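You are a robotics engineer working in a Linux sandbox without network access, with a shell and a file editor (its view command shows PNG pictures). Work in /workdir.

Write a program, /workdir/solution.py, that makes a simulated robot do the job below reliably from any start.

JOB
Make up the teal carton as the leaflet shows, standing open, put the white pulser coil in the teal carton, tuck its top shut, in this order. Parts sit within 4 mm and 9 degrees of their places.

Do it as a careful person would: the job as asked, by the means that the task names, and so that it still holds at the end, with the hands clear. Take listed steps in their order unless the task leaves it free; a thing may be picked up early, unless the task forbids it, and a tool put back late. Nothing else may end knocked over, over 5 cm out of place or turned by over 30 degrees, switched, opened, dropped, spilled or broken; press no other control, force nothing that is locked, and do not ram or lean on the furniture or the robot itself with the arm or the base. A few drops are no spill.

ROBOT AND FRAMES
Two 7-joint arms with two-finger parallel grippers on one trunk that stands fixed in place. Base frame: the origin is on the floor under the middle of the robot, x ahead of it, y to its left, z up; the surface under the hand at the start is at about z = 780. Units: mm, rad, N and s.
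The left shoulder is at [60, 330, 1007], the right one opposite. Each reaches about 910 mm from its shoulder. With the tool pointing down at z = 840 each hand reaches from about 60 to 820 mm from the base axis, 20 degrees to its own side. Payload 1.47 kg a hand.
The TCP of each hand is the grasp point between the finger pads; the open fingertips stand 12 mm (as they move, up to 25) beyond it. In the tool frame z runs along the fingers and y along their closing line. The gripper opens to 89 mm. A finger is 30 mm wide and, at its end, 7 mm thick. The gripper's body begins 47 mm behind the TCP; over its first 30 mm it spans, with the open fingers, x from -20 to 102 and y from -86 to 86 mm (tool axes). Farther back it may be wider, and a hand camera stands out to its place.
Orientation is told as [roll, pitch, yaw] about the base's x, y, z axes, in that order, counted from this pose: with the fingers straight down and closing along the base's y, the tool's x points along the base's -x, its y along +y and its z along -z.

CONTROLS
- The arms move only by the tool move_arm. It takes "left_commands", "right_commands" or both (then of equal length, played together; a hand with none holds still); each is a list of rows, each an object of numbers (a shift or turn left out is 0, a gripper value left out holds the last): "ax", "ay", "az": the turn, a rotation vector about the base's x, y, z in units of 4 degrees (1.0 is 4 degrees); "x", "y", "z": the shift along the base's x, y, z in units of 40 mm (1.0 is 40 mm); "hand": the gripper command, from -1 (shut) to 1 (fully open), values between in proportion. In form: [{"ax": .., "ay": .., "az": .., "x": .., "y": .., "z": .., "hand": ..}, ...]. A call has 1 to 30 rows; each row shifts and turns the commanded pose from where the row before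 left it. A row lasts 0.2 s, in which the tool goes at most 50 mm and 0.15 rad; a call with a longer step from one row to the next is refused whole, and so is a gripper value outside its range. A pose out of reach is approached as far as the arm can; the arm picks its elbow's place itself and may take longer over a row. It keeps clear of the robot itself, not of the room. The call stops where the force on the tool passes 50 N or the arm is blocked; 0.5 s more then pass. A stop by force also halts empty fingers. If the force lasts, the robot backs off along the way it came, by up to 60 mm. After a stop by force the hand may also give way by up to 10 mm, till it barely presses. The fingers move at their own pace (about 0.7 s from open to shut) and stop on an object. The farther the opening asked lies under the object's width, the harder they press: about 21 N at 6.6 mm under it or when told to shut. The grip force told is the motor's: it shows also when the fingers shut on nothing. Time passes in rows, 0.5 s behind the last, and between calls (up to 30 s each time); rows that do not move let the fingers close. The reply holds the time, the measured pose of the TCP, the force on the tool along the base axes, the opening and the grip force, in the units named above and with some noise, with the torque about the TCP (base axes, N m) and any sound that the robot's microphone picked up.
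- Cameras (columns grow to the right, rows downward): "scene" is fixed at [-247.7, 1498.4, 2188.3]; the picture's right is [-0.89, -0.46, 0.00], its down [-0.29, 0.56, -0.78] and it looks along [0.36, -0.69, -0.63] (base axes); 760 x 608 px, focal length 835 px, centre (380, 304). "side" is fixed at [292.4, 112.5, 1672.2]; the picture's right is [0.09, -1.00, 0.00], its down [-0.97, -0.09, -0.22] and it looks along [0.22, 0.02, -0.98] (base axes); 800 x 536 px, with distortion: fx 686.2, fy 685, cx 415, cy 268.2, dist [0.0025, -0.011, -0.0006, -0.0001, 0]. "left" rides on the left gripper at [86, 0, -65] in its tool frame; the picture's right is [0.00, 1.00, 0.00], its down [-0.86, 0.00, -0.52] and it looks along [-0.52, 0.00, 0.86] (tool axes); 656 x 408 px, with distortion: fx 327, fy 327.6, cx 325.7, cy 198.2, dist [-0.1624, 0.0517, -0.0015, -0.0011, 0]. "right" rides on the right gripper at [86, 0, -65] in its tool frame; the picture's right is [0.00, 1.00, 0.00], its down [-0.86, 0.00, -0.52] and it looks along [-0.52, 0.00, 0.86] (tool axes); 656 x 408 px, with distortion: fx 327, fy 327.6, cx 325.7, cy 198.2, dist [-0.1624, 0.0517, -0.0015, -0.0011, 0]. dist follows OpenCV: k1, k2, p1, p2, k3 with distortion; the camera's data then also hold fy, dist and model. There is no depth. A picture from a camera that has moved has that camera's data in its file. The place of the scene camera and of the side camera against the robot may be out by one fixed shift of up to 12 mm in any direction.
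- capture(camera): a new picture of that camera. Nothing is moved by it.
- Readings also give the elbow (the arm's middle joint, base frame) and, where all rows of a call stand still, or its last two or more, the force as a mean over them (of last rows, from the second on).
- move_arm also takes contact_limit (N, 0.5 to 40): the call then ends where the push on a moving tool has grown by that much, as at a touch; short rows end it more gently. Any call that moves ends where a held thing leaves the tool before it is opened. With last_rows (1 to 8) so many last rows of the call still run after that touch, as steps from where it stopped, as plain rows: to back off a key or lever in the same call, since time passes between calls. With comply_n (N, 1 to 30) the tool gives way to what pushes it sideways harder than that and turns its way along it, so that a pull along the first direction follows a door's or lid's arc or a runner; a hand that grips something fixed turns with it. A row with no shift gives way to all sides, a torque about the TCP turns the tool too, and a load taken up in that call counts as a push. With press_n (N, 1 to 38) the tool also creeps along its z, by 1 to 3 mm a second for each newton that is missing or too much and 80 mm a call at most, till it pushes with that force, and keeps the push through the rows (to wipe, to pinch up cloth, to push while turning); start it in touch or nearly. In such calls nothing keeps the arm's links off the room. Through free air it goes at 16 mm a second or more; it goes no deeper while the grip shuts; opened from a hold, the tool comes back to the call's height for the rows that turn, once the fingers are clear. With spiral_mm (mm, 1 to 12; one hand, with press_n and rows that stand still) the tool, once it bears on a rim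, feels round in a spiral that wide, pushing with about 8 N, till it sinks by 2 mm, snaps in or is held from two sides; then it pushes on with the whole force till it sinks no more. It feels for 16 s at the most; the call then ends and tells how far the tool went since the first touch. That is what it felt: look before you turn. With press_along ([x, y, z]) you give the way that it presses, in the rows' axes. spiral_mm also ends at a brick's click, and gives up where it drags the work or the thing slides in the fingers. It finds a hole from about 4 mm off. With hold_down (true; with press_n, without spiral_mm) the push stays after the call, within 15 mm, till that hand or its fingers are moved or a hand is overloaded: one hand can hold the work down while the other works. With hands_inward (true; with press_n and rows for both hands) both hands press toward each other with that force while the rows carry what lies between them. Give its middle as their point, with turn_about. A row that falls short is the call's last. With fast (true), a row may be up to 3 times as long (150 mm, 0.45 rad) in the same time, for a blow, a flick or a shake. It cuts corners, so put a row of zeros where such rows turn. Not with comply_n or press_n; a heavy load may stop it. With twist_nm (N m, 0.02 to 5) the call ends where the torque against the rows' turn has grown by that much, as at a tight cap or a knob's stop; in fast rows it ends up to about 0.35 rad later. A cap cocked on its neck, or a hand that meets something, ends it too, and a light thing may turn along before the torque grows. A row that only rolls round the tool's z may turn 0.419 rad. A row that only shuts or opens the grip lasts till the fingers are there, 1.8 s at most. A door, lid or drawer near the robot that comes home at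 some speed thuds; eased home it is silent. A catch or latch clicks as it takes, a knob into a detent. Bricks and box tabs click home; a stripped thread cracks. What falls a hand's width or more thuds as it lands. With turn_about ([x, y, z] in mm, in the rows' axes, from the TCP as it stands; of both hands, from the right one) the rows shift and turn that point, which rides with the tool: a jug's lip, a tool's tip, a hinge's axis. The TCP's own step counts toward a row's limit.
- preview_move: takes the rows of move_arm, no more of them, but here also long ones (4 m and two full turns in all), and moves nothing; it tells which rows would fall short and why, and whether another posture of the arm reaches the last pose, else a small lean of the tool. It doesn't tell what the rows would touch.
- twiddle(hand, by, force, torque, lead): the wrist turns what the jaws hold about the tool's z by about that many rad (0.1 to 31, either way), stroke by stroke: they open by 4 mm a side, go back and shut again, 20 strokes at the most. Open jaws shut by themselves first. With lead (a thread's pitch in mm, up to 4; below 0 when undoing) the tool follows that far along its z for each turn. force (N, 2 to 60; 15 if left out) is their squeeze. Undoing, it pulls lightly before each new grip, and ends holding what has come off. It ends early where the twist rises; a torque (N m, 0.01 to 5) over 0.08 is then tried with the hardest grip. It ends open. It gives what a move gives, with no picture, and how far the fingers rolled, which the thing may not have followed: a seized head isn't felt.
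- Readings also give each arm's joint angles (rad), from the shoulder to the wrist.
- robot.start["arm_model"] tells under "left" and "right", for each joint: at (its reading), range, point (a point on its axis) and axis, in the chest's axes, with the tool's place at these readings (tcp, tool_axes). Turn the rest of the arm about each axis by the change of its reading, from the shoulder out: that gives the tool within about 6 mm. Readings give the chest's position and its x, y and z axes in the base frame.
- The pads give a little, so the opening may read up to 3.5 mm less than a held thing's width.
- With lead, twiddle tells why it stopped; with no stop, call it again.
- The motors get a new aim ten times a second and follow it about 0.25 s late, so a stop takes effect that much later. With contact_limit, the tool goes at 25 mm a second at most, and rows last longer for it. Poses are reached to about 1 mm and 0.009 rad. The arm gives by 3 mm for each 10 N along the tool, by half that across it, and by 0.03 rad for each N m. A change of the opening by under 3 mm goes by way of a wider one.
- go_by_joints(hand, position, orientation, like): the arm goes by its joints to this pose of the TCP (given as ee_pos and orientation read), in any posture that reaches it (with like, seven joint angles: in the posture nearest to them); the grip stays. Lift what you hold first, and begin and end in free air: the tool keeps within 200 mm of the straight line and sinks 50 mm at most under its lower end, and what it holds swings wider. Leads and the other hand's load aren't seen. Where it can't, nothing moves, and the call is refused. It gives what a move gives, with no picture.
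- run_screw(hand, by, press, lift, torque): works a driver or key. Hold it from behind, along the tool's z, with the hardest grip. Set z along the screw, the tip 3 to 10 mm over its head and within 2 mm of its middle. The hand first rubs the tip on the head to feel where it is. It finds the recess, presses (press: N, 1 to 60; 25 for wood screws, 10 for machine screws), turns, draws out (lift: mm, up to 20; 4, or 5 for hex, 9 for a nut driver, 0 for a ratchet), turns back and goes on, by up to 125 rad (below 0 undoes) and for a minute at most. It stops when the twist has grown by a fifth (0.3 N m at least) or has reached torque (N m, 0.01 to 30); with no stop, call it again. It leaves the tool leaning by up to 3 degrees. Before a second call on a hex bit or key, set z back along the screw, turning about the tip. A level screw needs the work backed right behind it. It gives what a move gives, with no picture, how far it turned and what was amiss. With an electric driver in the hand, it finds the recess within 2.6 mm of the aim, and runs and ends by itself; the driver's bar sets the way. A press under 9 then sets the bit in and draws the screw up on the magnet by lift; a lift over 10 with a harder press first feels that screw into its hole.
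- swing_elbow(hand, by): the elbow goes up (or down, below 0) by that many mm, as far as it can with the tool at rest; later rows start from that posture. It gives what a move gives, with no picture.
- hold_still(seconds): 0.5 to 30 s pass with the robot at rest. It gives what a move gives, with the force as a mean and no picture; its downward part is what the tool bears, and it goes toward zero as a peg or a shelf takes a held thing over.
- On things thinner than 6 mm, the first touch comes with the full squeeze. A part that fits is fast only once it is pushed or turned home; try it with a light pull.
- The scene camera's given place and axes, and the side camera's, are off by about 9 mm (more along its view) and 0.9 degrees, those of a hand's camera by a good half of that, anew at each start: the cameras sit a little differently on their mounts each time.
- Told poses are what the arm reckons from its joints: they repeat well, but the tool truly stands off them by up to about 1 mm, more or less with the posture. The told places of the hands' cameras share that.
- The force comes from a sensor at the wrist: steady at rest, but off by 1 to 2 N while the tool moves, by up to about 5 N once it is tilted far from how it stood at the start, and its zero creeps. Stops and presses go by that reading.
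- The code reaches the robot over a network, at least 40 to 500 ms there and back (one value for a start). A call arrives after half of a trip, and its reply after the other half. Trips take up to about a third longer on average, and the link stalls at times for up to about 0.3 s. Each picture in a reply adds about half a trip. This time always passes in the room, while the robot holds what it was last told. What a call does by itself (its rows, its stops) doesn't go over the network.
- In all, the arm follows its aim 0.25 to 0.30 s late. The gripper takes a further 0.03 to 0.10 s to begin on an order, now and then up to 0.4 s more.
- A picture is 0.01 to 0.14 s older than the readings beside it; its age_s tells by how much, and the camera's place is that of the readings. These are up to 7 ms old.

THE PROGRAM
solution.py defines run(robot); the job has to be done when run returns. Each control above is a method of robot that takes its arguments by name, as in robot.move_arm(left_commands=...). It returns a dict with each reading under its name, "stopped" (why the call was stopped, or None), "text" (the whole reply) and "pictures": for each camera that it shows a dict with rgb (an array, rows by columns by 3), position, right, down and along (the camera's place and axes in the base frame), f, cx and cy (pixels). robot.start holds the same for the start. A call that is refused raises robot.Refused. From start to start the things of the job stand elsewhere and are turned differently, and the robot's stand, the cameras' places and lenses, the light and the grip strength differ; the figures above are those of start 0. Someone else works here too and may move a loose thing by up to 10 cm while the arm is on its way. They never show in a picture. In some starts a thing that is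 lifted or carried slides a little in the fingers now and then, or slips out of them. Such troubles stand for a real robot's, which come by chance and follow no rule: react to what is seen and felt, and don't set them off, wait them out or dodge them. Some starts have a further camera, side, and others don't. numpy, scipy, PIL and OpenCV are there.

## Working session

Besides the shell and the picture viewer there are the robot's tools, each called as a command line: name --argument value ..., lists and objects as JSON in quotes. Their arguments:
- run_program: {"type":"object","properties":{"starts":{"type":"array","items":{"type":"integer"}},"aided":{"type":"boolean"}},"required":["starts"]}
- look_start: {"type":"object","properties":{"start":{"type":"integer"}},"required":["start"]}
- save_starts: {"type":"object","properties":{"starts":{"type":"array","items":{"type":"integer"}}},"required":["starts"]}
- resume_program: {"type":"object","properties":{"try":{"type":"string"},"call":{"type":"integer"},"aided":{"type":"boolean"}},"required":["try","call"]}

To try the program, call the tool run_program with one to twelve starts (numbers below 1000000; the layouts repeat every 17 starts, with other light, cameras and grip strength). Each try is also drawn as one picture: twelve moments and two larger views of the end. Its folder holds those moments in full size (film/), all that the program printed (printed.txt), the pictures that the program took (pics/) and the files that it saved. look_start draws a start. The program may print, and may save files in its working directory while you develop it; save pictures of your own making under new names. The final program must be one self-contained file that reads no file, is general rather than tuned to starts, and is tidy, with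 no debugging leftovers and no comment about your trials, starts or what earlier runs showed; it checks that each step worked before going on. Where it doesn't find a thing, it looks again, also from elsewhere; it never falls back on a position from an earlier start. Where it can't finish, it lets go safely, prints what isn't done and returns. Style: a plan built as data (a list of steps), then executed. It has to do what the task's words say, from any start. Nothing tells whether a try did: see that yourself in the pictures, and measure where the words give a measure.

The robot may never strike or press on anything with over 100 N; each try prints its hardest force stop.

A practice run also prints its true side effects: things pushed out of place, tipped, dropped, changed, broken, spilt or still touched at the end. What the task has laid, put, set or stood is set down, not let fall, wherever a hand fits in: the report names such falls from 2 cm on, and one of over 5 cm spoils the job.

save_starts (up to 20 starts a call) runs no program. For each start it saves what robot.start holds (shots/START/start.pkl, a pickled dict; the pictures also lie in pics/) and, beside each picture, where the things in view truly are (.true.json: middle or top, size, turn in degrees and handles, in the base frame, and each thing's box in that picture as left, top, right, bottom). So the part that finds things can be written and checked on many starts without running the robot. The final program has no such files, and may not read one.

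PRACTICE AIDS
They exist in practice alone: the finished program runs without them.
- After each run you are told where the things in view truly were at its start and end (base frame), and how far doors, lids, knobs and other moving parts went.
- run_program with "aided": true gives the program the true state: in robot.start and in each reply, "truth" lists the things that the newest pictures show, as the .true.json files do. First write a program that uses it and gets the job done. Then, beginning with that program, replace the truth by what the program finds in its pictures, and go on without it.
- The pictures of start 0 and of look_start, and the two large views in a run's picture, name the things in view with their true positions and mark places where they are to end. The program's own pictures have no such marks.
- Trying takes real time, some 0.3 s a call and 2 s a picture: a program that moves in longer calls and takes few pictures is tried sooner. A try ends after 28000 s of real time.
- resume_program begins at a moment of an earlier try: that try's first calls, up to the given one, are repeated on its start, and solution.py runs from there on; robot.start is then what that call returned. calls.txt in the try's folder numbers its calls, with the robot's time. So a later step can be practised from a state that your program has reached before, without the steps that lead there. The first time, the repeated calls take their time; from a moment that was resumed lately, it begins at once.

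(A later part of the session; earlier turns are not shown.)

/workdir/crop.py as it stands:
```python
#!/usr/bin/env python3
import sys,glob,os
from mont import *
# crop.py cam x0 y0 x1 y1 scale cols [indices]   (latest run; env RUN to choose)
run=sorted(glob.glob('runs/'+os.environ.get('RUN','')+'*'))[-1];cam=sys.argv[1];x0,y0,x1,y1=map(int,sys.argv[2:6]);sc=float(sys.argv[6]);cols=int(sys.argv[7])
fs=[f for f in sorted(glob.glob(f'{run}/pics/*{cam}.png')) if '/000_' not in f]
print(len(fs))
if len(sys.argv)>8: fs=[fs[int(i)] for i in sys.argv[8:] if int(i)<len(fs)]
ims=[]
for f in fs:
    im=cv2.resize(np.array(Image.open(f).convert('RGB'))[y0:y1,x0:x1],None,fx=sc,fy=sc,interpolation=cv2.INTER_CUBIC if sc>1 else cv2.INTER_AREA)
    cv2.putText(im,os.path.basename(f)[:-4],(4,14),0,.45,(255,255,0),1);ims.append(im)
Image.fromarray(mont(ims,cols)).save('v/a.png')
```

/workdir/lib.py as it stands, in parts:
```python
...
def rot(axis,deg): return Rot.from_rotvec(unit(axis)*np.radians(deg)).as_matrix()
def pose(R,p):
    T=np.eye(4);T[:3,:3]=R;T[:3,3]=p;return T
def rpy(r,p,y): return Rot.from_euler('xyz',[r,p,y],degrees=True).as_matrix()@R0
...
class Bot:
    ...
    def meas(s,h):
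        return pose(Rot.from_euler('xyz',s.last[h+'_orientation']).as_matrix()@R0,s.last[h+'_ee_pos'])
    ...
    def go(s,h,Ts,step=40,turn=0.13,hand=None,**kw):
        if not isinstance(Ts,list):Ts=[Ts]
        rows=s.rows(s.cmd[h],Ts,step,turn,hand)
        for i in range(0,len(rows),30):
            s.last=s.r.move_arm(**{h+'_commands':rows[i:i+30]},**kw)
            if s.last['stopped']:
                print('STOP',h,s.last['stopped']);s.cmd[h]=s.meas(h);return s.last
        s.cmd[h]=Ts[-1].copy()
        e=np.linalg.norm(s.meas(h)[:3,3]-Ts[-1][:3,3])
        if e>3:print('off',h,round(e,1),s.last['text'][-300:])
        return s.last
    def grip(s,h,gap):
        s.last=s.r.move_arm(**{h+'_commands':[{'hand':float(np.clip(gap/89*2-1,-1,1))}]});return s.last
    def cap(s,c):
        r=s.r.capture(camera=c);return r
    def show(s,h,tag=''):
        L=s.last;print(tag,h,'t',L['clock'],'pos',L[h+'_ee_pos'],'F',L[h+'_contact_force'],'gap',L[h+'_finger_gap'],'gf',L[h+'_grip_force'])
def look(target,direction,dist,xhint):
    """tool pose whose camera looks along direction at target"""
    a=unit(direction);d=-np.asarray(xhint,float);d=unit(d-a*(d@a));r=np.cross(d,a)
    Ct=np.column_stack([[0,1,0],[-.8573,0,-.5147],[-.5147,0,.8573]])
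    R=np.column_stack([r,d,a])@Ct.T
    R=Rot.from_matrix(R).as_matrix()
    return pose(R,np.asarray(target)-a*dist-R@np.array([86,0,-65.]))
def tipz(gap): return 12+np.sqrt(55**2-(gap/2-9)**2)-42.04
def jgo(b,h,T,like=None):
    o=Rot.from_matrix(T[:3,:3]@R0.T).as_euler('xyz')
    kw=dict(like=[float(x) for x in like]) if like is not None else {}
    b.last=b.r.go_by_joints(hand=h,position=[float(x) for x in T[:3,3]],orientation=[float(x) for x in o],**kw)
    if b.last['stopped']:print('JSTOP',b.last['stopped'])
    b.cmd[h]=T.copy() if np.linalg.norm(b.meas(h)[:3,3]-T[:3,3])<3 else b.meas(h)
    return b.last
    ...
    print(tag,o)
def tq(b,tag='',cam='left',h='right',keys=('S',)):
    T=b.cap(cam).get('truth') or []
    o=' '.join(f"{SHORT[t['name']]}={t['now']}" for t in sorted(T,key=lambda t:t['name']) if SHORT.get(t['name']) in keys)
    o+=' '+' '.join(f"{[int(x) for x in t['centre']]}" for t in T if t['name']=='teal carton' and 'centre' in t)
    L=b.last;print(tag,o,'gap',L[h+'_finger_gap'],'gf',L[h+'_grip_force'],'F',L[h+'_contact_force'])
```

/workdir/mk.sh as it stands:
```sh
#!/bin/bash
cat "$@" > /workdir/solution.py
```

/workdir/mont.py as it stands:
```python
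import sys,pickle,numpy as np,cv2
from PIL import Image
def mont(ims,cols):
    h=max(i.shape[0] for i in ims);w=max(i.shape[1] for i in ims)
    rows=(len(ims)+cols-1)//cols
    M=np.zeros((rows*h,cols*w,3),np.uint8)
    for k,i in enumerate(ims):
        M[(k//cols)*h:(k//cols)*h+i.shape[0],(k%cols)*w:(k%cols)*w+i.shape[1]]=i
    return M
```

View /workdir/v/a.png

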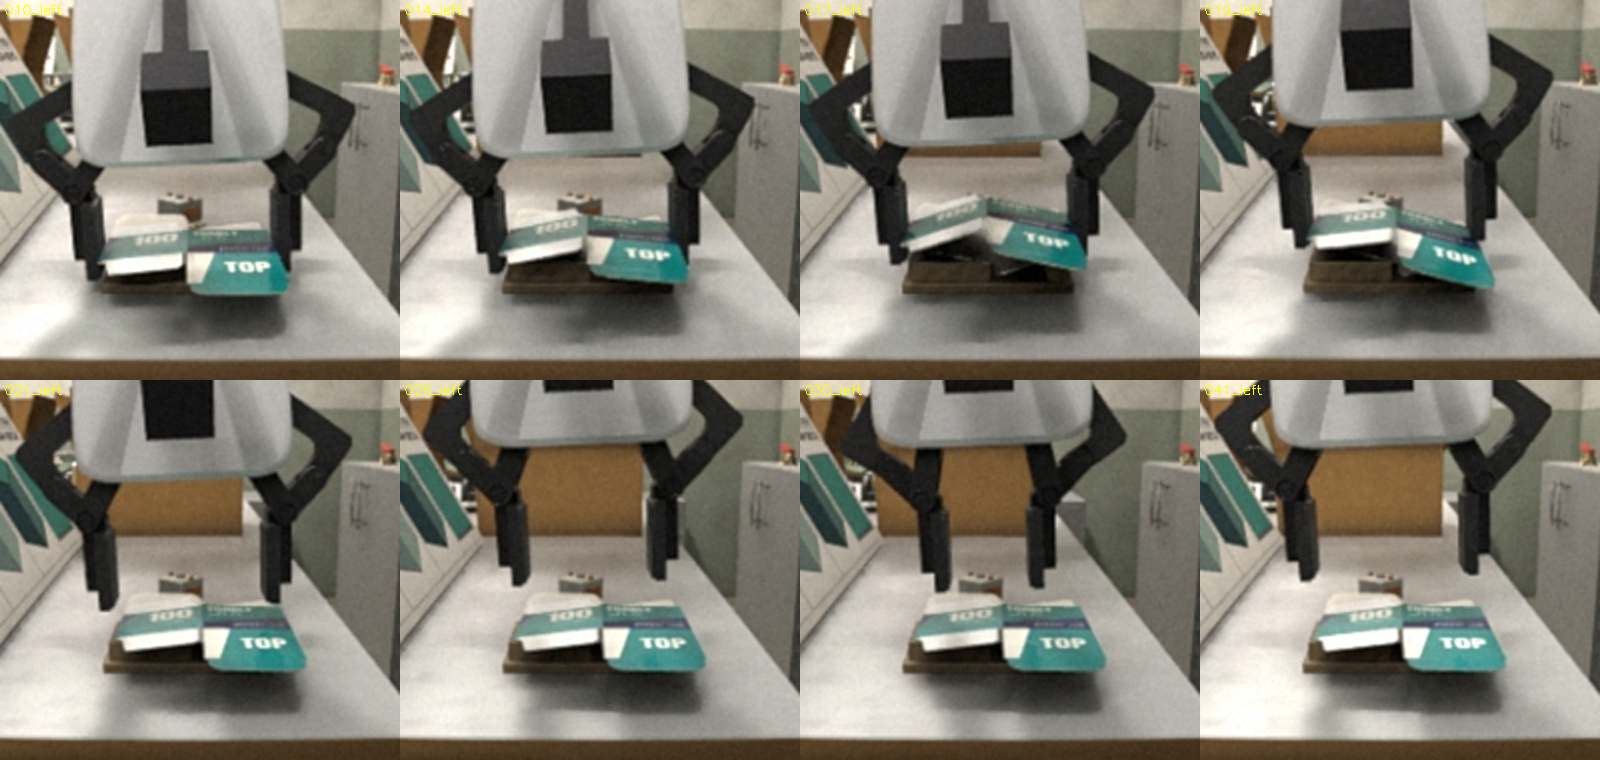

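```bash
cd /workdir; cat >> lib.py <<'E'
def flat_truth(robot):
    """frame on the rest: x to far edge, y to top, origin under the flat's middle at z=0"""
    t=[t for t in robot.start['truth'] if t['name']=='teal carton'][0]
    R=rot([0,0,1],t['yaw']+180)
    p=np.array(t['top'])+R@np.array([-22,21,0]);p[2]=0
    return pose(R,p)
E
cat > exp.py <<'E'
def run(robot):
    b=Bot(robot);W=flat_truth(robot)
    b.go('left',pose(rpy(0,0,0),[380,400,1080]))
    jgo(b,'right',pose(rpy(0,0,-90),[450,-100,1050]),[0.46,0.67,0.34,1.54,-0.25,0.98,-0.7])
    def P(x,z,be,gap=88.8): # near fingertip inner edge
        R=rot([0,1,0],-be)@rpy(0,0,-90)
        ny=R[:,1]*np.sign(R[0,1])
        return W@pose(R,np.array([x,0,z])+ny*gap/2-R[:,2]*tipz(gap))
    b.go('right',[P(-48,900,12),P(-48,820,12)])
    b.go('right',[P(-48,788,12),P(-40,788,12)],step=5)
    b.go('right',[P(-40,788,3.5),P(-40,790,-2.5)],turn=.03);tq(b,'in','right')
    T=b.cmd['right'].copy()
    b.grip('right',85)
    for dz,g in((8,85),(32,62)):
        U=T.copy();U[2,3]+=dz
        b.go('right',U,step=8,hand=g/89*2-1);tq(b,g,'right')
    for g in (50,40):
        U[2,3]+=4
        b.go('right',U,step=8,hand=g/89*2-1);tq(b,g,'right')
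    robot.hold_still(seconds=3)
    for g in (45,50,55,60,65,70):
        b.grip('right',g);tq(b,g,'right')
    robot.hold_still(seconds=5);tq(b,'end','right')
E
./mk.sh lib.py exp.py
```

```text
(no output)
```

run_program --starts '[1,5]' --aided true

```text
start 1: the program ran to its end; ended at 34 s after 30 calls; force stops 0; side effects: teal carton  side is still touched; picture: runs/007_start1/film.png
truly, at the start (base frame, mm): white pulser coil middle [534.0, -44.0, 790.0], turned 138.0 degrees; teal carton top [547.0, 56.0, 819.0], turned -180.0 degrees; top tuck middle [503.0, 149.0, 802.0], turned to 0.0 degrees (shut 90.0, open 0.0); top lid middle [503.0, 121.0, 802.0], turned to 0.0 degrees (shut 90.0, open 0.0); carton panel middle [503.0, 76.0, 802.0], turned to 6.0 degrees (shut 0.0, open 90.0); side panel middle [503.0, 76.0, 799.0], turned to 6.0 degrees (shut 0.0, open 90.0); bottom label-side dust flap middle [502.0, 44.0, 799.0], turned to -0.0 degrees (shut 90.0, open 0.0); top far-side dust flap middle [546.0, 109.0, 800.0], turned to 0.0 degrees (shut 90.0, open 0.0); carton panel middle [547.0, 77.0, 800.0], turned to 6.0 degrees (shut 0.0, open 90.0); blank rest middle [528.0, 77.0, 789.0], turned -90.0 degrees; back box flap middle [565.0, -344.0, 915.0], turned to -18.0 degrees (shut 90.0, open -18.0); bottom far-side dust flap middle [549.0, 44.0, 799.0], turned to 0.0 degrees (shut 90.0, open 0.0); bottom lid middle [547.0, 32.0, 796.0], turned to -0.0 degrees (shut 90.0, open 0.0); bottom tuck middle [548.0, 5.0, 796.0], turned to -0.0 degrees (shut 90.0, open 0.0); left box flap middle [456.0, -430.0, 912.0], turned to -18.0 degrees (shut 90.0, open -18.0); sealed carton middle [495.0, -383.0, 850.0], turned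 0.0 degrees
truly, at the end (base frame, mm): teal carton middle [526.0, 77.0, 796.0], turned -180.0 degrees; white pulser coil middle [534.0, -44.0, 790.0], turned 138.0 degrees; teal carton top [521.0, 56.0, 818.0], turned -180.0 degrees; carton panel middle [515.0, 77.0, 840.0], turned to 89.2 degrees (shut 0.0, open 90.0); carton panel middle [542.0, 77.0, 823.0], turned to 89.2 degrees (shut 0.0, open 90.0); top far-side dust flap middle [542.0, 109.0, 824.0], turned to 0.0 degrees (shut 90.0, open 0.0); side panel middle [499.0, 77.0, 813.0], turned to 89.2 degrees (shut 0.0, open 90.0); bottom far-side dust flap middle [543.0, 45.0, 822.0], turned to 0.0 degrees (shut 90.0, open 0.0); top lid middle [515.0, 121.0, 839.0], turned to 1.1 degrees (shut 90.0, open 0.0); bottom label-side dust flap middle [499.0, 44.0, 814.0], turned to -0.0 degrees (shut 90.0, open 0.0); blank rest middle [528.0, 77.0, 789.0], turned -90.0 degrees; bottom lid middle [526.0, 32.0, 796.0], turned to -1.0 degrees (shut 90.0, open 0.0); top tuck middle [515.0, 149.0, 839.0], turned to 0.1 degrees (shut 90.0, open 0.0); bottom tuck middle [526.0, 5.0, 795.0], turned to -0.0 degrees (shut 90.0, open 0.0); carton leaflet middle [733.0, -79.0, 913.0], turned -88.0 degrees; back box flap middle [565.0, -344.0, 915.0], turned to -18.0 degrees (shut 90.0, open -18.0)
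truly, parts that move: top tuck turns from 90 (shut) to 0 (open) degrees: 0 at the start, 0 to 0.1 on the way, 0.1 at the end; top lid turns from 90 (shut) to 0 (open) degrees: 0 at the start, 0 to 1.1 on the way, 1.1 at the end; carton panel turns from 0 (shut) to 90 (open) degrees: 6 at the start, 6 to 6 on the way, 6 at the end; side panel turns from 0 (shut) to 90 (open) degrees: 6 at the start, 6 to 121 on the way, 89.2 at the end; bottom label-side dust flap turns from 90 (shut) to 0 (open) degrees: -0 at the start, -0 to -0 on the way, -0 at the end; top far-side dust flap turns from 90 (shut) to 0 (open) degrees: 0 at the start, 0 to 0 on the way, 0 at the end; carton panel turns from 0 (shut) to 90 (open) degrees: 6 at the start, 6 to 6 on the way, 6 at the end; back box flap turns from 90 (shut) to -18 (open) degrees: -18 at the start, -18 to -18 on the way, -18 at the end
in S=6.0 [550, 76, 796] gap 88.7 gf 0.0 F [-0.3, 0.2, 0.2]
85 S=27.8 [550, 76, 801] gap 85.7 gf 4.9 F [0.5, 0.2, 2.0]
62 S=96.5 [540, 77, 812] gap 59.2 gf 0.4 F [0.1, -0.2, 0.5]
50 S=112.9 [537, 76, 812] gap 49.1 gf 0.1 F [0.1, 0.0, 0.0]
STOP right stopped in row 1 (right hand): the held thing left the tool; the commanded pose is now the measured one
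40 S=121.0  gap 39.2 gf 1.1 F [0.0, 0.0, 0.1]
45 S=100.1  gap 45.2 gf 0.1 F [0.1, 0.2, 0.2]
50 S=90.9  gap 50.4 gf 0.0 F [0.2, 0.1, 0.3]
55 S=90.4  gap 55.3 gf 0.0 F [-0.1, 0.1, 0.1]
60 S=90.5  gap 60.5 gf 0.0 F [0.1, -0.1, 0.0]
65 S=89.8 [526, 77, 796] gap 65.2 gf 0.0 F [0.1, 0.0, 0.2]
70 S=89.4 [526, 77, 796] gap 70.4 gf 0.1 F [0.1, -0.2, 0.2]
end S=89.3 [526, 77, 796] gap 70.4 gf 0.1 F [0.1, -0.2, 0.2]

start 5: the program ran to its end; ended at 40 s after 30 calls; force stops 0; side effects: none; picture: runs/007_start5/film.png
truly, at the start (base frame, mm): white pulser coil middle [491.0, 32.0, 790.0], turned 44.0 degrees; teal carton top [547.0, 83.0, 819.0], turned -178.0 degrees; back box flap middle [565.0, -294.0, 915.0], turned to -18.0 degrees (shut 90.0, open -18.0); bottom tuck middle [548.0, 32.0, 796.0], turned to -0.0 degrees (shut 90.0, open 0.0); sealed carton middle [495.0, -333.0, 850.0], turned 0.0 degrees; left box flap middle [456.0, -380.0, 912.0], turned to -18.0 degrees (shut 90.0, open -18.0); bottom label-side dust flap middle [502.0, 70.0, 799.0], turned to -0.0 degrees (shut 90.0, open 0.0); sealed carton middle [542.0, -333.0, 850.0], turned 0.0 degrees; bottom lid middle [547.0, 59.0, 796.0], turned to -0.0 degrees (shut 90.0, open 0.0); bottom far-side dust flap middle [548.0, 72.0, 799.0], turned to 0.0 degrees (shut 90.0, open 0.0); carton panel middle [502.0, 103.0, 802.0], turned to 6.0 degrees (shut 0.0, open 90.0); top tuck middle [500.0, 175.0, 802.0], turned to 0.0 degrees (shut 90.0, open 0.0); sealed carton middle [588.0, -333.0, 850.0], turned 0.0 degrees; top lid middle [501.0, 147.0, 802.0], turned to 0.0 degrees (shut 90.0, open 0.0); carton panel middle [546.0, 104.0, 800.0], turned to 6.0 degrees (shut 0.0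, open 90.0); sealed carton middle [495.0, -380.0, 850.0], turned 0.0 degrees
truly, at the end (base frame, mm): teal carton middle [533.0, 105.0, 797.0], turned -178.0 degrees; white pulser coil middle [491.0, 32.0, 790.0], turned 44.0 degrees; teal carton top [533.0, 85.0, 819.0], turned -178.0 degrees; carton panel middle [534.0, 105.0, 803.0], turned to 14.6 degrees (shut 0.0, open 90.0); bottom far-side dust flap middle [536.0, 73.0, 803.0], turned to 0.0 degrees (shut 90.0, open 0.0); top far-side dust flap middle [532.0, 138.0, 803.0], turned to 0.0 degrees (shut 90.0, open 0.0); carton panel middle [491.0, 104.0, 807.0], turned to 14.6 degrees (shut 0.0, open 90.0); blank rest middle [528.0, 104.0, 789.0], turned -88.0 degrees; side panel middle [490.0, 104.0, 801.0], turned to 14.6 degrees (shut 0.0, open 90.0); bottom lid middle [535.0, 61.0, 796.0], turned to -0.5 degrees (shut 90.0, open 0.0); bottom label-side dust flap middle [490.0, 72.0, 801.0], turned to -0.0 degrees (shut 90.0, open 0.0); top lid middle [489.0, 149.0, 807.0], turned to 1.5 degrees (shut 90.0, open 0.0); bottom tuck middle [536.0, 33.0, 796.0], turned to -0.0 degrees (shut 90.0, open 0.0); top tuck middle [488.0, 176.0, 806.0], turned to 0.0 degrees (shut 90.0, open 0.0); carton leaflet middle [742.0, -26.0, 913.0], turned -88.0 degrees; back box flap middle [565.0, -294.0, 915.0], turned to -18.0 degrees (shut 90.0, open -18.0)
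truly, parts that move: back box flap turns from 90 (shut) to -18 (open) degrees: -18 at the start, -18 to -18 on the way, -18 at the end; bottom tuck turns from 90 (shut) to 0 (open) degrees: -0 at the start, -0 to -0 on the way, -0 at the end; left box flap turns from 90 (shut) to -18 (open) degrees: -18 at the start, -18 to -18 on the way, -18 at the end; bottom label-side dust flap turns from 90 (shut) to 0 (open) degrees: -0 at the start, -0 to -0 on the way, -0 at the end; bottom lid turns from 90 (shut) to 0 (open) degrees: -0 at the start, -0.5 to -0 on the way, -0.5 at the end; bottom far-side dust flap turns from 90 (shut) to 0 (open) degrees: 0 at the start, 0 to 0 on the way, 0 at the end; carton panel turns from 0 (shut) to 90 (open) degrees: 6 at the start, 6 to 6 on the way, 6 at the end; top tuck turns from 90 (shut) to 0 (open) degrees: 0 at the start, 0 to 0 on the way, 0 at the end
in  [550, 105, 796] gap 88.8 gf 0.0 F [0.1, 0.4, 0.6]
STOP right stopped in row 1 (right hand): the held thing left the tool; the commanded pose is now the measured one
85 S=29.0 [550, 106, 803] gap 85.3 gf 0.3 F [0.0, 0.0, 0.3]
STOP right stopped in row 3 (right hand): the held thing left the tool; the commanded pose is now the measured one
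62 S=28.5  gap 61.6 gf 0.0 F [0.0, 0.1, 0.0]
50 S=14.6 [533, 105, 797] gap 49.7 gf 0.0 F [-0.3, 0.1, -0.2]
40 S=14.6 [533, 105, 797] gap 39.7 gf 0.0 F [-0.1, 0.0, 0.2]
45 S=14.6 [533, 105, 797] gap 44.3 gf 0.1 F [-0.2, 0.1, 0.2]
50 S=14.6 [533, 105, 797] gap 49.7 gf 0.0 F [-0.1, 0.3, 0.2]
55 S=14.6 [533, 105, 797] gap 54.3 gf 0.1 F [-0.4, 0.0, 0.4]
60 S=14.6 [533, 105, 797] gap 59.7 gf 0.0 F [-0.3, -0.1, 0.5]
65 S=14.6 [533, 105, 797] gap 64.5 gf 0.2 F [-0.3, 0.0, 0.5]
70 S=14.6 [533, 105, 797] gap 69.7 gf 0.2 F [-0.2, 0.0, 0.6]
end S=14.6 [533, 105, 797] gap 69.7 gf 0.2 F [-0.2, 0.0, 0.6]
```

```bash
cd /workdir
cat > exp.py <<'E'
def run(robot):
    b=Bot(robot);W=flat_truth(robot)
    b.go('left',pose(rpy(0,0,0),[380,400,1080]))
    jgo(b,'right',pose(rpy(0,0,-90),[450,-100,1050]),[0.46,0.67,0.34,1.54,-0.25,0.98,-0.7])
    def P(x,z,be,gap=88.8): # near fingertip inner edge
        R=rot([0,1,0],-be)@rpy(0,0,-90)
        ny=R[:,1]*np.sign(R[0,1])
        return W@pose(R,np.array([x,0,z])+ny*gap/2-R[:,2]*tipz(gap))
    b.go('right',[P(-48,900,12),P(-48,820,12)])
    b.go('right',[P(-48,788,12),P(-40,788,12)],step=5)
    b.go('right',[P(-40,788,3.5),P(-40,790,-2.5)],turn=.03);tq(b,'in','right')
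    T=b.cmd['right'].copy()
    b.grip('right',82)
    for d in([0,0,10],[0,0,25],[0,-150,40],[0,-150,20]):
        U=T.copy();U[:3,3]+=d
        b.go('right',U,step=8);tq(b,d,'right')
    b.grip('right',89);U[2,3]+=100;b.go('right',U)
    c=W[:3,3]+[0,0,790]
    b.go('right',look(c,[0,-1,-.9],130,[0,1,0]));b.cap('right')
    b.go('right',look(c+[0,0,5],[0,-1,-.3],150,[0,0,-1]));b.cap('right');b.show('right')
E
./mk.sh lib.py exp.py
```

```text
(no output)
```

run_program --starts '[9]' --aided true

```text
start 9: the program ran to its end; ended at 31 s after 21 calls; force stops 0; side effects: none; picture: runs/008_start9/film.png
truly, at the start (base frame, mm): white pulser coil middle [530.0, 56.0, 790.0], turned 94.0 degrees; teal carton top [571.0, 212.0, 819.0], turned 171.0 degrees; back box flap middle [565.0, -194.0, 915.0], turned to -18.0 degrees (shut 90.0, open -18.0); top tuck middle [542.0, 311.0, 802.0], turned to 0.0 degrees (shut 90.0, open 0.0); top lid middle [538.0, 283.0, 802.0], turned to 0.0 degrees (shut 90.0, open 0.0); carton panel middle [531.0, 239.0, 802.0], turned to 6.0 degrees (shut 0.0, open 90.0); side panel middle [531.0, 239.0, 799.0], turned to 6.0 degrees (shut 0.0, open 90.0); top far-side dust flap middle [578.0, 265.0, 800.0], turned to 0.0 degrees (shut 90.0, open 0.0); carton panel middle [574.0, 233.0, 800.0], turned to 6.0 degrees (shut 0.0, open 90.0); bottom label-side dust flap middle [524.0, 208.0, 799.0], turned to -0.0 degrees (shut 90.0, open 0.0); left box flap middle [456.0, -280.0, 912.0], turned to -18.0 degrees (shut 90.0, open -18.0); sealed carton middle [495.0, -233.0, 850.0], turned 0.0 degrees; blank rest middle [555.0, 236.0, 789.0], turned -99.0 degrees; sealed carton middle [542.0, -233.0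, 850.0], turned 0.0 degrees; bottom far-side dust flap middle [570.0, 200.0, 799.0], turned to 0.0 degrees (shut 90.0, open 0.0); bottom lid middle [567.0, 189.0, 796.0], turned to -0.0 degrees (shut 90.0, open 0.0)
truly, at the end (base frame, mm): white pulser coil middle [530.0, 56.0, 790.0], turned 94.0 degrees; teal carton top [571.0, 212.0, 819.0], turned 171.0 degrees; bottom tuck middle [563.0, 161.0, 796.0], turned to -0.0 degrees (shut 90.0, open 0.0); bottom lid middle [567.0, 189.0, 796.0], turned to -0.0 degrees (shut 90.0, open 0.0); bottom far-side dust flap middle [570.0, 200.0, 799.0], turned to 0.0 degrees (shut 90.0, open 0.0); bottom label-side dust flap middle [524.0, 208.0, 799.0], turned to -0.0 degrees (shut 90.0, open 0.0); carton panel middle [531.0, 239.0, 802.0], turned to 6.0 degrees (shut 0.0, open 90.0); carton panel middle [574.0, 233.0, 800.0], turned to 6.0 degrees (shut 0.0, open 90.0); blank rest middle [555.0, 236.0, 789.0], turned -99.0 degrees; top far-side dust flap middle [578.0, 265.0, 800.0], turned to 0.0 degrees (shut 90.0, open 0.0); top lid middle [538.0, 283.0, 802.0], turned to 0.0 degrees (shut 90.0, open 0.0); top tuck middle [542.0, 311.0, 802.0], turned to 0.0 degrees (shut 90.0, open 0.0); carton leaflet middle [744.0, 62.0, 913.0], turned -92.0 degrees; back box flap middle [565.0, -194.0, 915.0], turned to -18.0 degrees (shut 90.0, open -18.0); sealed carton middle [542.0, -233.0, 850.0], turned 0.0 degrees; sealed carton middle [495.0, -233.0, 850.0], turned 0.0 degrees
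truly, parts that move: back box flap turns from 90 (shut) to -18 (open) degrees: -18 at the start, -18 to -18 on the way, -18 at the end; top tuck turns from 90 (shut) to 0 (open) degrees: 0 at the start, 0 to 0 on the way, 0 at the end; top lid turns from 90 (shut) to 0 (open) degrees: 0 at the start, 0 to 0 on the way, 0 at the end; carton panel turns from 0 (shut) to 90 (open) degrees: 6 at the start, 6 to 6 on the way, 6 at the end; side panel turns from 0 (shut) to 90 (open) degrees: 6 at the start, 6 to 6 on the way, 6 at the end; top far-side dust flap turns from 90 (shut) to 0 (open) degrees: 0 at the start, 0 to 0 on the way, 0 at the end; carton panel turns from 0 (shut) to 90 (open) degrees: 6 at the start, 6 to 6 on the way, 6 at the end; bottom label-side dust flap turns from 90 (shut) to 0 (open) degrees: -0 at the start, -0 to -0 on the way, -0 at the end
right 82.3 9, 1061.1]
right hand out of reach, approached as far as the arm can: row 1 (row 1: the arm is stretched; short by 6.0 mm and 0.0 rad)
right joints allow a turn about the tool's z of: [3.665, -2.443]
chest position: [-0.0, -0.1, 1007.1]
chest axes: [[1.0, 0.0, 0.0], [0.0, 1.0, 0.0], [0.0, 0.0, 1.0]]
[0, 0, 10] S=6.0  gap 81.8 gf 0.1 F [0.4, -0.1, 0.1]
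off right 83.3 ap: 81.8
right_grip_force: 0.0
right_joint angles: [0.874, 1.208, -0.082, 0.349, 0.017, 1.527, -0.574]
right_elbow: [251.1, -107.9, 1062.1]
right joints allow a turn about the tool's z of: [0.0, 0.0]
chest position: [-0.0, -0.1, 1007.1]
chest axes: [[1.0, 0.0, 0.0], [0.0, 1.0, 0.0], [0.0, 0.0, 1.0]]
[0, 0, 25] S=6.0  gap 81.8 gf 0.0 F [0.2, 0.0, 0.2]
off right 83.1 1.8
right_grip_force: 0.1
right_joint angles: [0.833, 0.511, -0.175, 1.513, 0.042, 1.059, -0.757]
right_elbow: [193.9, -196.9, 1236.8]
right joints allow a turn about the tool's z of: [4.189, -2.443]
chest position: [-0.0, -0.1, 1007.1]
chest axes: [[1.0, 0.0, 0.0], [0.0, 1.0, 0.0], [0.0, 0.0, 1.0]]
[0, -150, 40] S=6.0  gap 81.8 gf 0.1 F [0.1, 0.0, 0.2]
off right 82.4 1.8
right_grip_force: 0.0
right_joint angles: [0.829, 0.532, -0.169, 1.543, 0.042, 1.012, -0.756]
right_elbow: [197.0, -193.0, 1232.8]
right joints allow a turn about the tool's z of: [4.189, -2.443]
chest position: [-0.0, -0.1, 1007.1]
chest axes: [[1.0, 0.0, 0.0], [0.0, 1.0, 0.0], [0.0, 0.0, 1.0]]
[0, -150, 20] S=6.0  gap 81.8 gf 0.0 F [0.3, 0.1, 0.1]
off right 82.3 88.8
right_grip_force: 0.1
right_joint angles: [0.815, 0.475, -0.159, 1.34, 0.024, 1.269, -0.752]
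right_elbow: [189.0, -204.9, 1244.0]
right joints allow a turn about the tool's z of: [4.014, -2.443]
chest position: [-0.0, -0.1, 1007.1]
chest axes: [[1.0, 0.0, 0.0], [0.0, 1.0, 0.0], [0.0, 0.0, 1.0]]
off right 132.0  1087.8]
right hand out of reach, approached as far as the arm can: row 4 (row 4: the arm is stretched; short by 27.0 mm and 0.052 rad)
right joints allow a turn about the tool's z of: [3.84, -2.269]
chest position: [-0.0, -0.1, 1007.1]
chest axes: [[1.0, 0.0, 0.0], [0.0, 1.0, 0.0], [0.0, 0.0, 1.0]]
off right 154.4  1087.8]
right hand out of reach, approached as far as the arm can: row 1 (row 1: the arm is stretched; short by 10.0 mm and 0.105 rad)
right joints allow a turn about the tool's z of: [3.84, -2.269]
chest position: [-0.0, -0.1, 1007.1]
chest axes: [[1.0, 0.0, 0.0], [0.0, 1.0, 0.0], [0.0, 0.0, 1.0]]
 right t 30.7 pos [539.2, 154.3, 946.3] F [0.4, -0.3, 0.3] gap 88.8 gf 0.1
```

```bash
cd /workdir; ./crop.py right 130 90 530 340 2 2 0 3 5 6
```

```text
7
```

View /workdir/v/a.png

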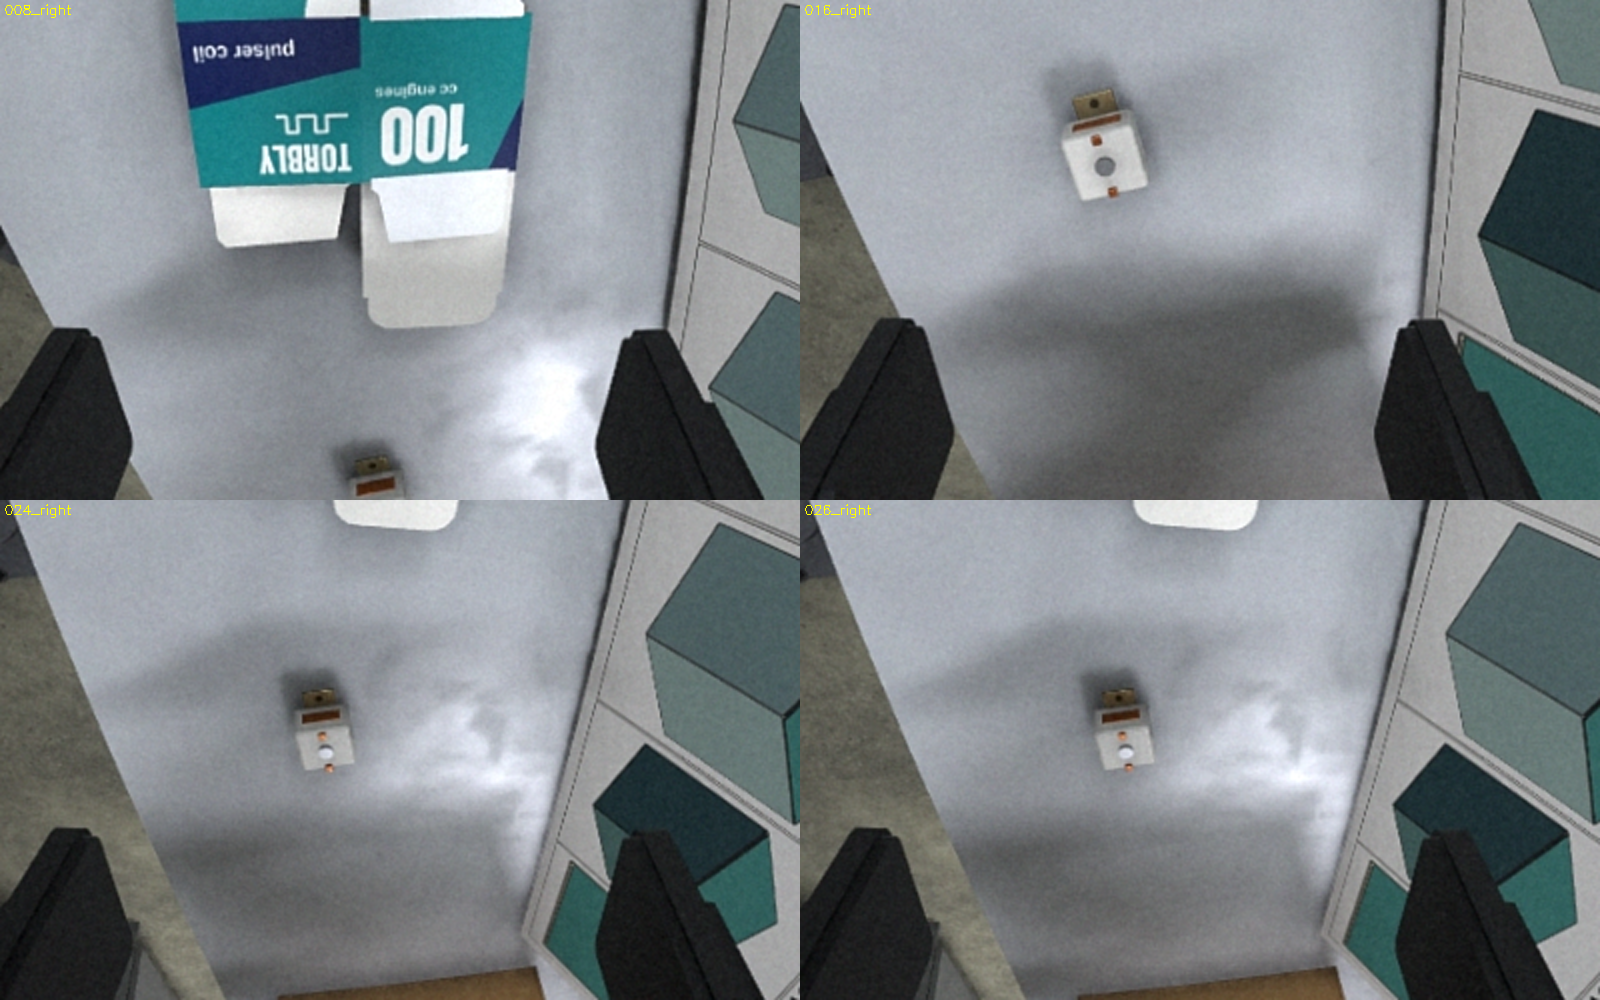

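```bash
cd /workdir
python3 - <<'E'
s=open('lib.py').read()
s=s.replace("""        if e>3:print('off',h,round(e,1),s.last['text'][-300:])""","""        if e>4 or 'out of reach' in s.last['text']:
            print('off',h,round(e,1),[l for l in s.last['text'].split('\\n') if 'reach' in l]);s.cmd[h]=s.meas(h)""")
s=s.replace("def tq(b,tag='',cam='left',h='right',keys=('S',)):","def tq(b,tag='',cam='left',h='left',keys=('S',)):")
open('lib.py','w').write(s)
E
cat > exp.py <<'E'
def run(robot):
    b=Bot(robot);W=flat_truth(robot);h='left'
    b.go('right',pose(rpy(0,0,0),[400,-300,1120]))
    jgo(b,h,pose(rpy(0,0,-90),[450,200,1050]),[0.6,0.37,-0.11,1.98,0.06,0.8,2.03])
    def P(x,z,be,gap=88.8): # near fingertip inner edge
        R=rot([0,1,0],-be)@rpy(0,0,-90)
        ny=R[:,1]*np.sign(R[0,1])
        return W@pose(R,np.array([x,0,z])+ny*gap/2-R[:,2]*tipz(gap))
    b.go(h,[P(-48,900,12),P(-48,820,12)])
    b.go(h,[P(-48,788,12),P(-40,788,12)],step=5)
    b.go(h,[P(-40,788,3.5),P(-40,790,-2.5)],turn=.03);tq(b,'in')
    T=b.cmd[h].copy()
    b.grip(h,80)
    for d in([0,0,10],[0,0,25],[0,0,40],[0,-100,40],[0,-100,20]):
        U=T.copy();U[:3,3]+=d
        b.go(h,U,step=8);tq(b,d)
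    b.grip(h,89);U[2,3]+=100;b.go(h,U)
    c=W[:3,3]+[0,0,790]
    b.go(h,look(c,W[:3,:3]@[0,-1,-.9],130,[0,1,0]));b.cap(h)
    b.go(h,look(c+[0,0,5],W[:3,:3]@[0,-1,-.3],150,[0,0,-1]));b.cap(h);b.show(h)
E
./mk.sh lib.py exp.py
```

```text
(no output)
```

run_program --starts '[9]' --aided true

```text
start 9: the program ran to its end; ended at 32 s after 23 calls; force stops 0; side effects: none; picture: runs/009_start9/film.png
truly, at the start (base frame, mm): white pulser coil middle [530.0, 56.0, 790.0], turned 94.0 degrees; teal carton top [571.0, 212.0, 819.0], turned 171.0 degrees; back box flap middle [565.0, -194.0, 915.0], turned to -18.0 degrees (shut 90.0, open -18.0); top tuck middle [542.0, 311.0, 802.0], turned to 0.0 degrees (shut 90.0, open 0.0); top lid middle [538.0, 283.0, 802.0], turned to 0.0 degrees (shut 90.0, open 0.0); carton panel middle [531.0, 239.0, 802.0], turned to 6.0 degrees (shut 0.0, open 90.0); side panel middle [531.0, 239.0, 799.0], turned to 6.0 degrees (shut 0.0, open 90.0); top far-side dust flap middle [578.0, 265.0, 800.0], turned to 0.0 degrees (shut 90.0, open 0.0); carton panel middle [574.0, 233.0, 800.0], turned to 6.0 degrees (shut 0.0, open 90.0); bottom label-side dust flap middle [524.0, 208.0, 799.0], turned to -0.0 degrees (shut 90.0, open 0.0); left box flap middle [456.0, -280.0, 912.0], turned to -18.0 degrees (shut 90.0, open -18.0); sealed carton middle [495.0, -233.0, 850.0], turned 0.0 degrees; blank rest middle [555.0, 236.0, 789.0], turned -99.0 degrees; sealed carton middle [542.0, -233.0, 850.0], turned 0.0 degrees; bottom far-side dust flap middle [570.0, 200.0, 799.0], turned to 0.0 degrees (shut 90.0, open 0.0); bottom lid middle [567.0, 189.0, 796.0], turned to -0.0 degrees (shut 90.0, open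 0.0)
truly, at the end (base frame, mm): teal carton middle [576.0, 131.0, 781.0], turned 172.0 degrees; white pulser coil middle [530.0, 56.0, 790.0], turned 94.0 degrees; teal carton top [573.0, 111.0, 803.0], turned 172.0 degrees; blank rest middle [556.0, 235.0, 789.0], turned -99.0 degrees; top tuck middle [543.0, 208.0, 789.0], turned to 0.1 degrees (shut 90.0, open 0.0); top lid middle [540.0, 181.0, 790.0], turned to 1.3 degrees (shut 90.0, open 0.0); top far-side dust flap middle [580.0, 163.0, 786.0], turned to 0.0 degrees (shut 90.0, open 0.0); carton panel middle [533.0, 137.0, 791.0], turned to 12.6 degrees (shut 0.0, open 90.0); side panel middle [533.0, 137.0, 785.0], turned to 12.6 degrees (shut 0.0, open 90.0); carton panel middle [577.0, 131.0, 786.0], turned to 12.6 degrees (shut 0.0, open 90.0); bottom label-side dust flap middle [527.0, 105.0, 786.0], turned to -0.0 degrees (shut 90.0, open 0.0); bottom far-side dust flap middle [573.0, 99.0, 786.0], turned to 0.0 degrees (shut 90.0, open 0.0); bottom lid middle [570.0, 87.0, 781.0], turned to -0.6 degrees (shut 90.0, open 0.0); left box flap middle [456.0, -280.0, 912.0], turned to -18.0 degrees (shut 90.0, open -18.0); bottom tuck middle [566.0, 60.0, 780.0], turned to -0.0 degrees (shut 90.0, open 0.0); front box flap middle [565.0, -366.0, 915.0], turned to -18.0 degrees (shut 90.0, open -18.0)
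truly, parts that move: back box flap turns from 90 (shut) to -18 (open) degrees: -18 at the start, -18 to -18 on the way, -18 at the end; top tuck turns from 90 (shut) to 0 (open) degrees: 0 at the start, 0 to 0.1 on the way, 0.1 at the end; top lid turns from 90 (shut) to 0 (open) degrees: 0 at the start, 0 to 1.3 on the way, 1.3 at the end; carton panel turns from 0 (shut) to 90 (open) degrees: 6 at the start, 6 to 6 on the way, 6 at the end; side panel turns from 0 (shut) to 90 (open) degrees: 6 at the start, 5.9 to 54 on the way, 12.6 at the end; top far-side dust flap turns from 90 (shut) to 0 (open) degrees: 0 at the start, 0 to 0 on the way, 0 at the end; carton panel turns from 0 (shut) to 90 (open) degrees: 6 at the start, 6 to 6 on the way, 6 at the end; bottom label-side dust flap turns from 90 (shut) to 0 (open) degrees: -0 at the start, -0 to -0 on the way, -0 at the end
in S=5.9 [578, 231, 796] gap 88.8 gf 0.1 F [0.3, 0.0, 0.0]
[0, 0, 10] S=36.5 [578, 231, 802] gap 84.2 gf 12.5 F [-1.2, 0.5, 6.0]
[0, 0, 25] S=53.9 [576, 231, 809] gap 78.9 gf 0.3 F [0.1, -0.2, -0.2]
[0, 0, 40] S=54.0 [576, 231, 824] gap 78.9 gf 0.4 F [0.2, 0.0, -0.2]
[0, -100, 40] S=54.0 [575, 131, 824] gap 78.9 gf 0.5 F [0.2, 0.0, -0.1]
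[0, -100, 20] S=54.0 [575, 131, 805] gap 78.9 gf 0.5 F [0.3, -0.3, 0.2]
 left t 31.1 pos [557.8, 270.9, 847.6] F [0.3, -0.3, -0.2] gap 88.8 gf 0.2
```

```bash
cd /workdir; ./crop.py left 150 110 510 310 2 2 0 3 6 7
```

```text
8
```

View /workdir/v/a.png

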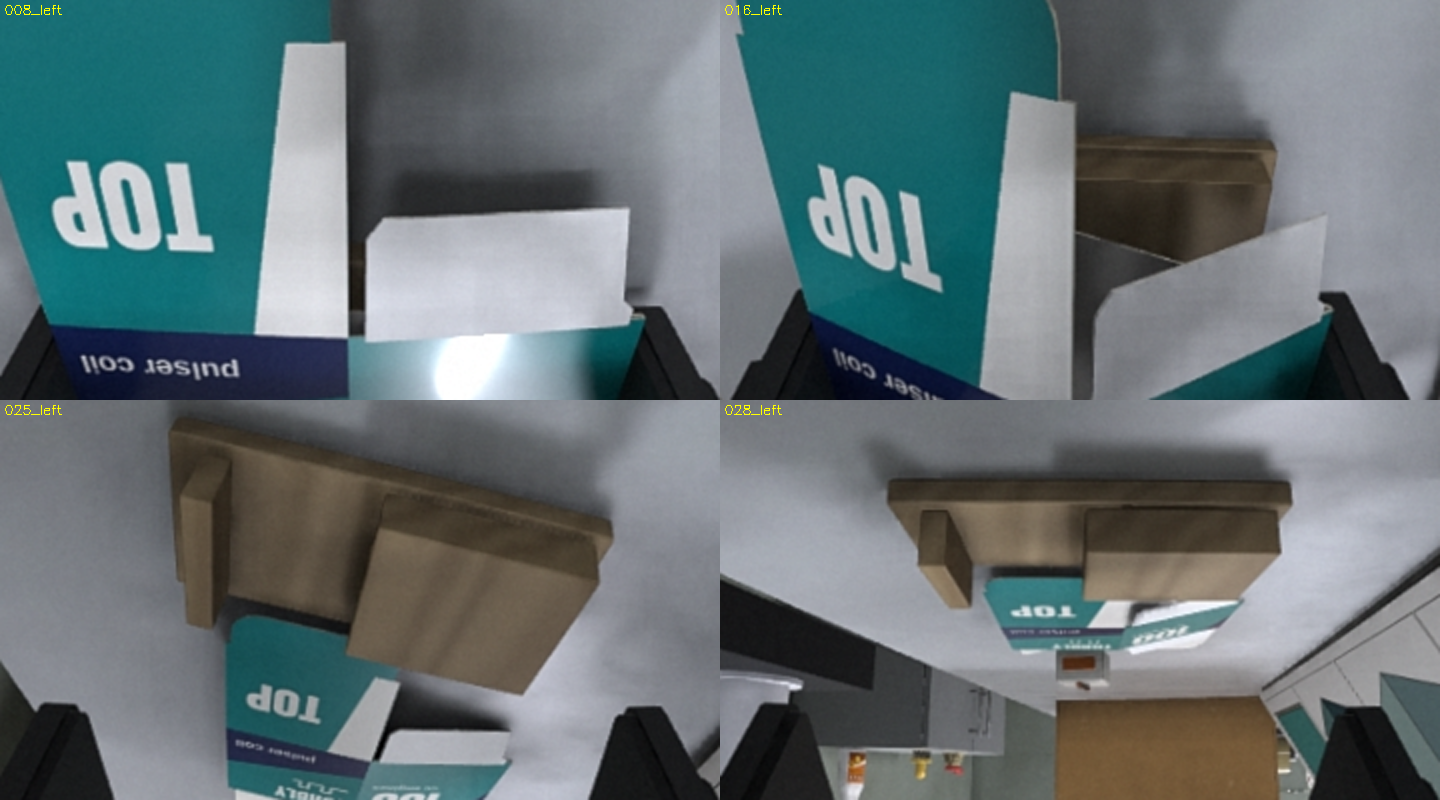

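```bash
cd /workdir
python3 - <<'E'
import json,glob,numpy as np,pickle,cv2
from lib import *
from mont import *
acc={}
for i in range(17):
    T=[]
    for f in glob.glob(f'shots/{i}/pics/*.true.json'): T+=json.load(open(f))['things']
    c=[t for t in T if t['name']=='teal carton'][0]
    ax=[t['axis'] for t in T if t['name']=='top lid'][0]
    R=rot([0,0,1],c['yaw']+180);o=np.array(c['top'])*[1,1,0]
    seen=set()
    for t in T:
        if 'box' in t['name'] or t['name'] in('sealed carton','teal carton','white pulser coil','carton leaflet'):continue
        n=t['name']
        if n=='carton panel': n+=str(int(t['pivot'][2]))
        if n in seen: continue
        seen.add(n)
        for k in('centre','pivot'):
            if k in t: acc.setdefault((n,k),[]).append(R.T@(np.array(t[k])-o))
for k,v in sorted(acc.items()): print(k,len(v),np.mean(v,0).round(1))
ims=[]
for i in range(17):
    s=pickle.load(open(f'shots/{i}/start.pkl','rb'));p=s['pictures']['side']
    X,Y=np.meshgrid(np.arange(800,250,-2.5),np.arange(450,-450,-2.5),indexing='ij')
    P=np.stack([X,Y,X*0+780],-1)-p['position']
    z=P@p['along'];u=P@p['right']/z*p['f']+p['cx'];v=P@p['down']/z*p['f']+p['cy']
    im=cv2.remap(p['rgb'],u.astype('f4'),v.astype('f4'),cv2.INTER_LINEAR)
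    for x in(400,500,600,700):cv2.line(im,(0,int((800-x)/2.5)),(8,int((800-x)/2.5)),(255,0,0),1)
    cv2.drawMarker(im,(180,120),(255,0,0),0,8,1)
    cv2.putText(im,str(i),(10,20),0,.6,(255,255,0),2);ims.append(im)
Image.fromarray(mont(ims,4)).save('v/a.png')
E
```

```text
('blank rest', 'centre') 9 [-19.   20.7 789. ]
('bottom far-side dust flap', 'centre') 10 [  1.1 -11.7 799. ]
('bottom far-side dust flap', 'pivot') 10 [ 2.00e-01 -1.00e+00  7.99e+02]
('bottom label-side dust flap', 'centre') 15 [-45.2 -11.7 799. ]
('bottom label-side dust flap', 'pivot') 15 [-44.  -1. 799.]
('bottom lid', 'centre') 11 [-2.00e-01 -2.38e+01  7.96e+02]
('bottom lid', 'pivot') 11 [-1.00e-01 -2.00e+00  7.97e+02]
('bottom tuck', 'centre') 10 [ 2.00e-01 -5.16e+01  7.96e+02]
('bottom tuck', 'pivot') 10 [-1.00e-01 -4.50e+01  7.97e+02]
('carton panel797', 'centre') 12 [2.00e-01 2.08e+01 8.00e+02]
('carton panel797', 'pivot') 12 [ 21.9  -1.8 797. ]
('carton panel801', 'centre') 17 [-43.8  20.6 802. ]
('carton panel801', 'pivot') 17 [-65.7  -1.9 801. ]
('side panel', 'centre') 13 [-43.8  20.5 799. ]
('side panel', 'pivot') 13 [-22.  -2. 797.]
('top far-side dust flap', 'centre') 13 [ -1.1  52.8 800. ]
('top far-side dust flap', 'pivot') 13 [ -0.   42.1 799. ]
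('top lid', 'centre') 17 [-43.8  65.1 802. ]
('top lid', 'pivot') 17 [-43.8  43.  801. ]
('top tuck', 'centre') 17 [-43.9  92.7 802. ]
('top tuck', 'pivot') 17 [-43.7  86.  801. ]
```

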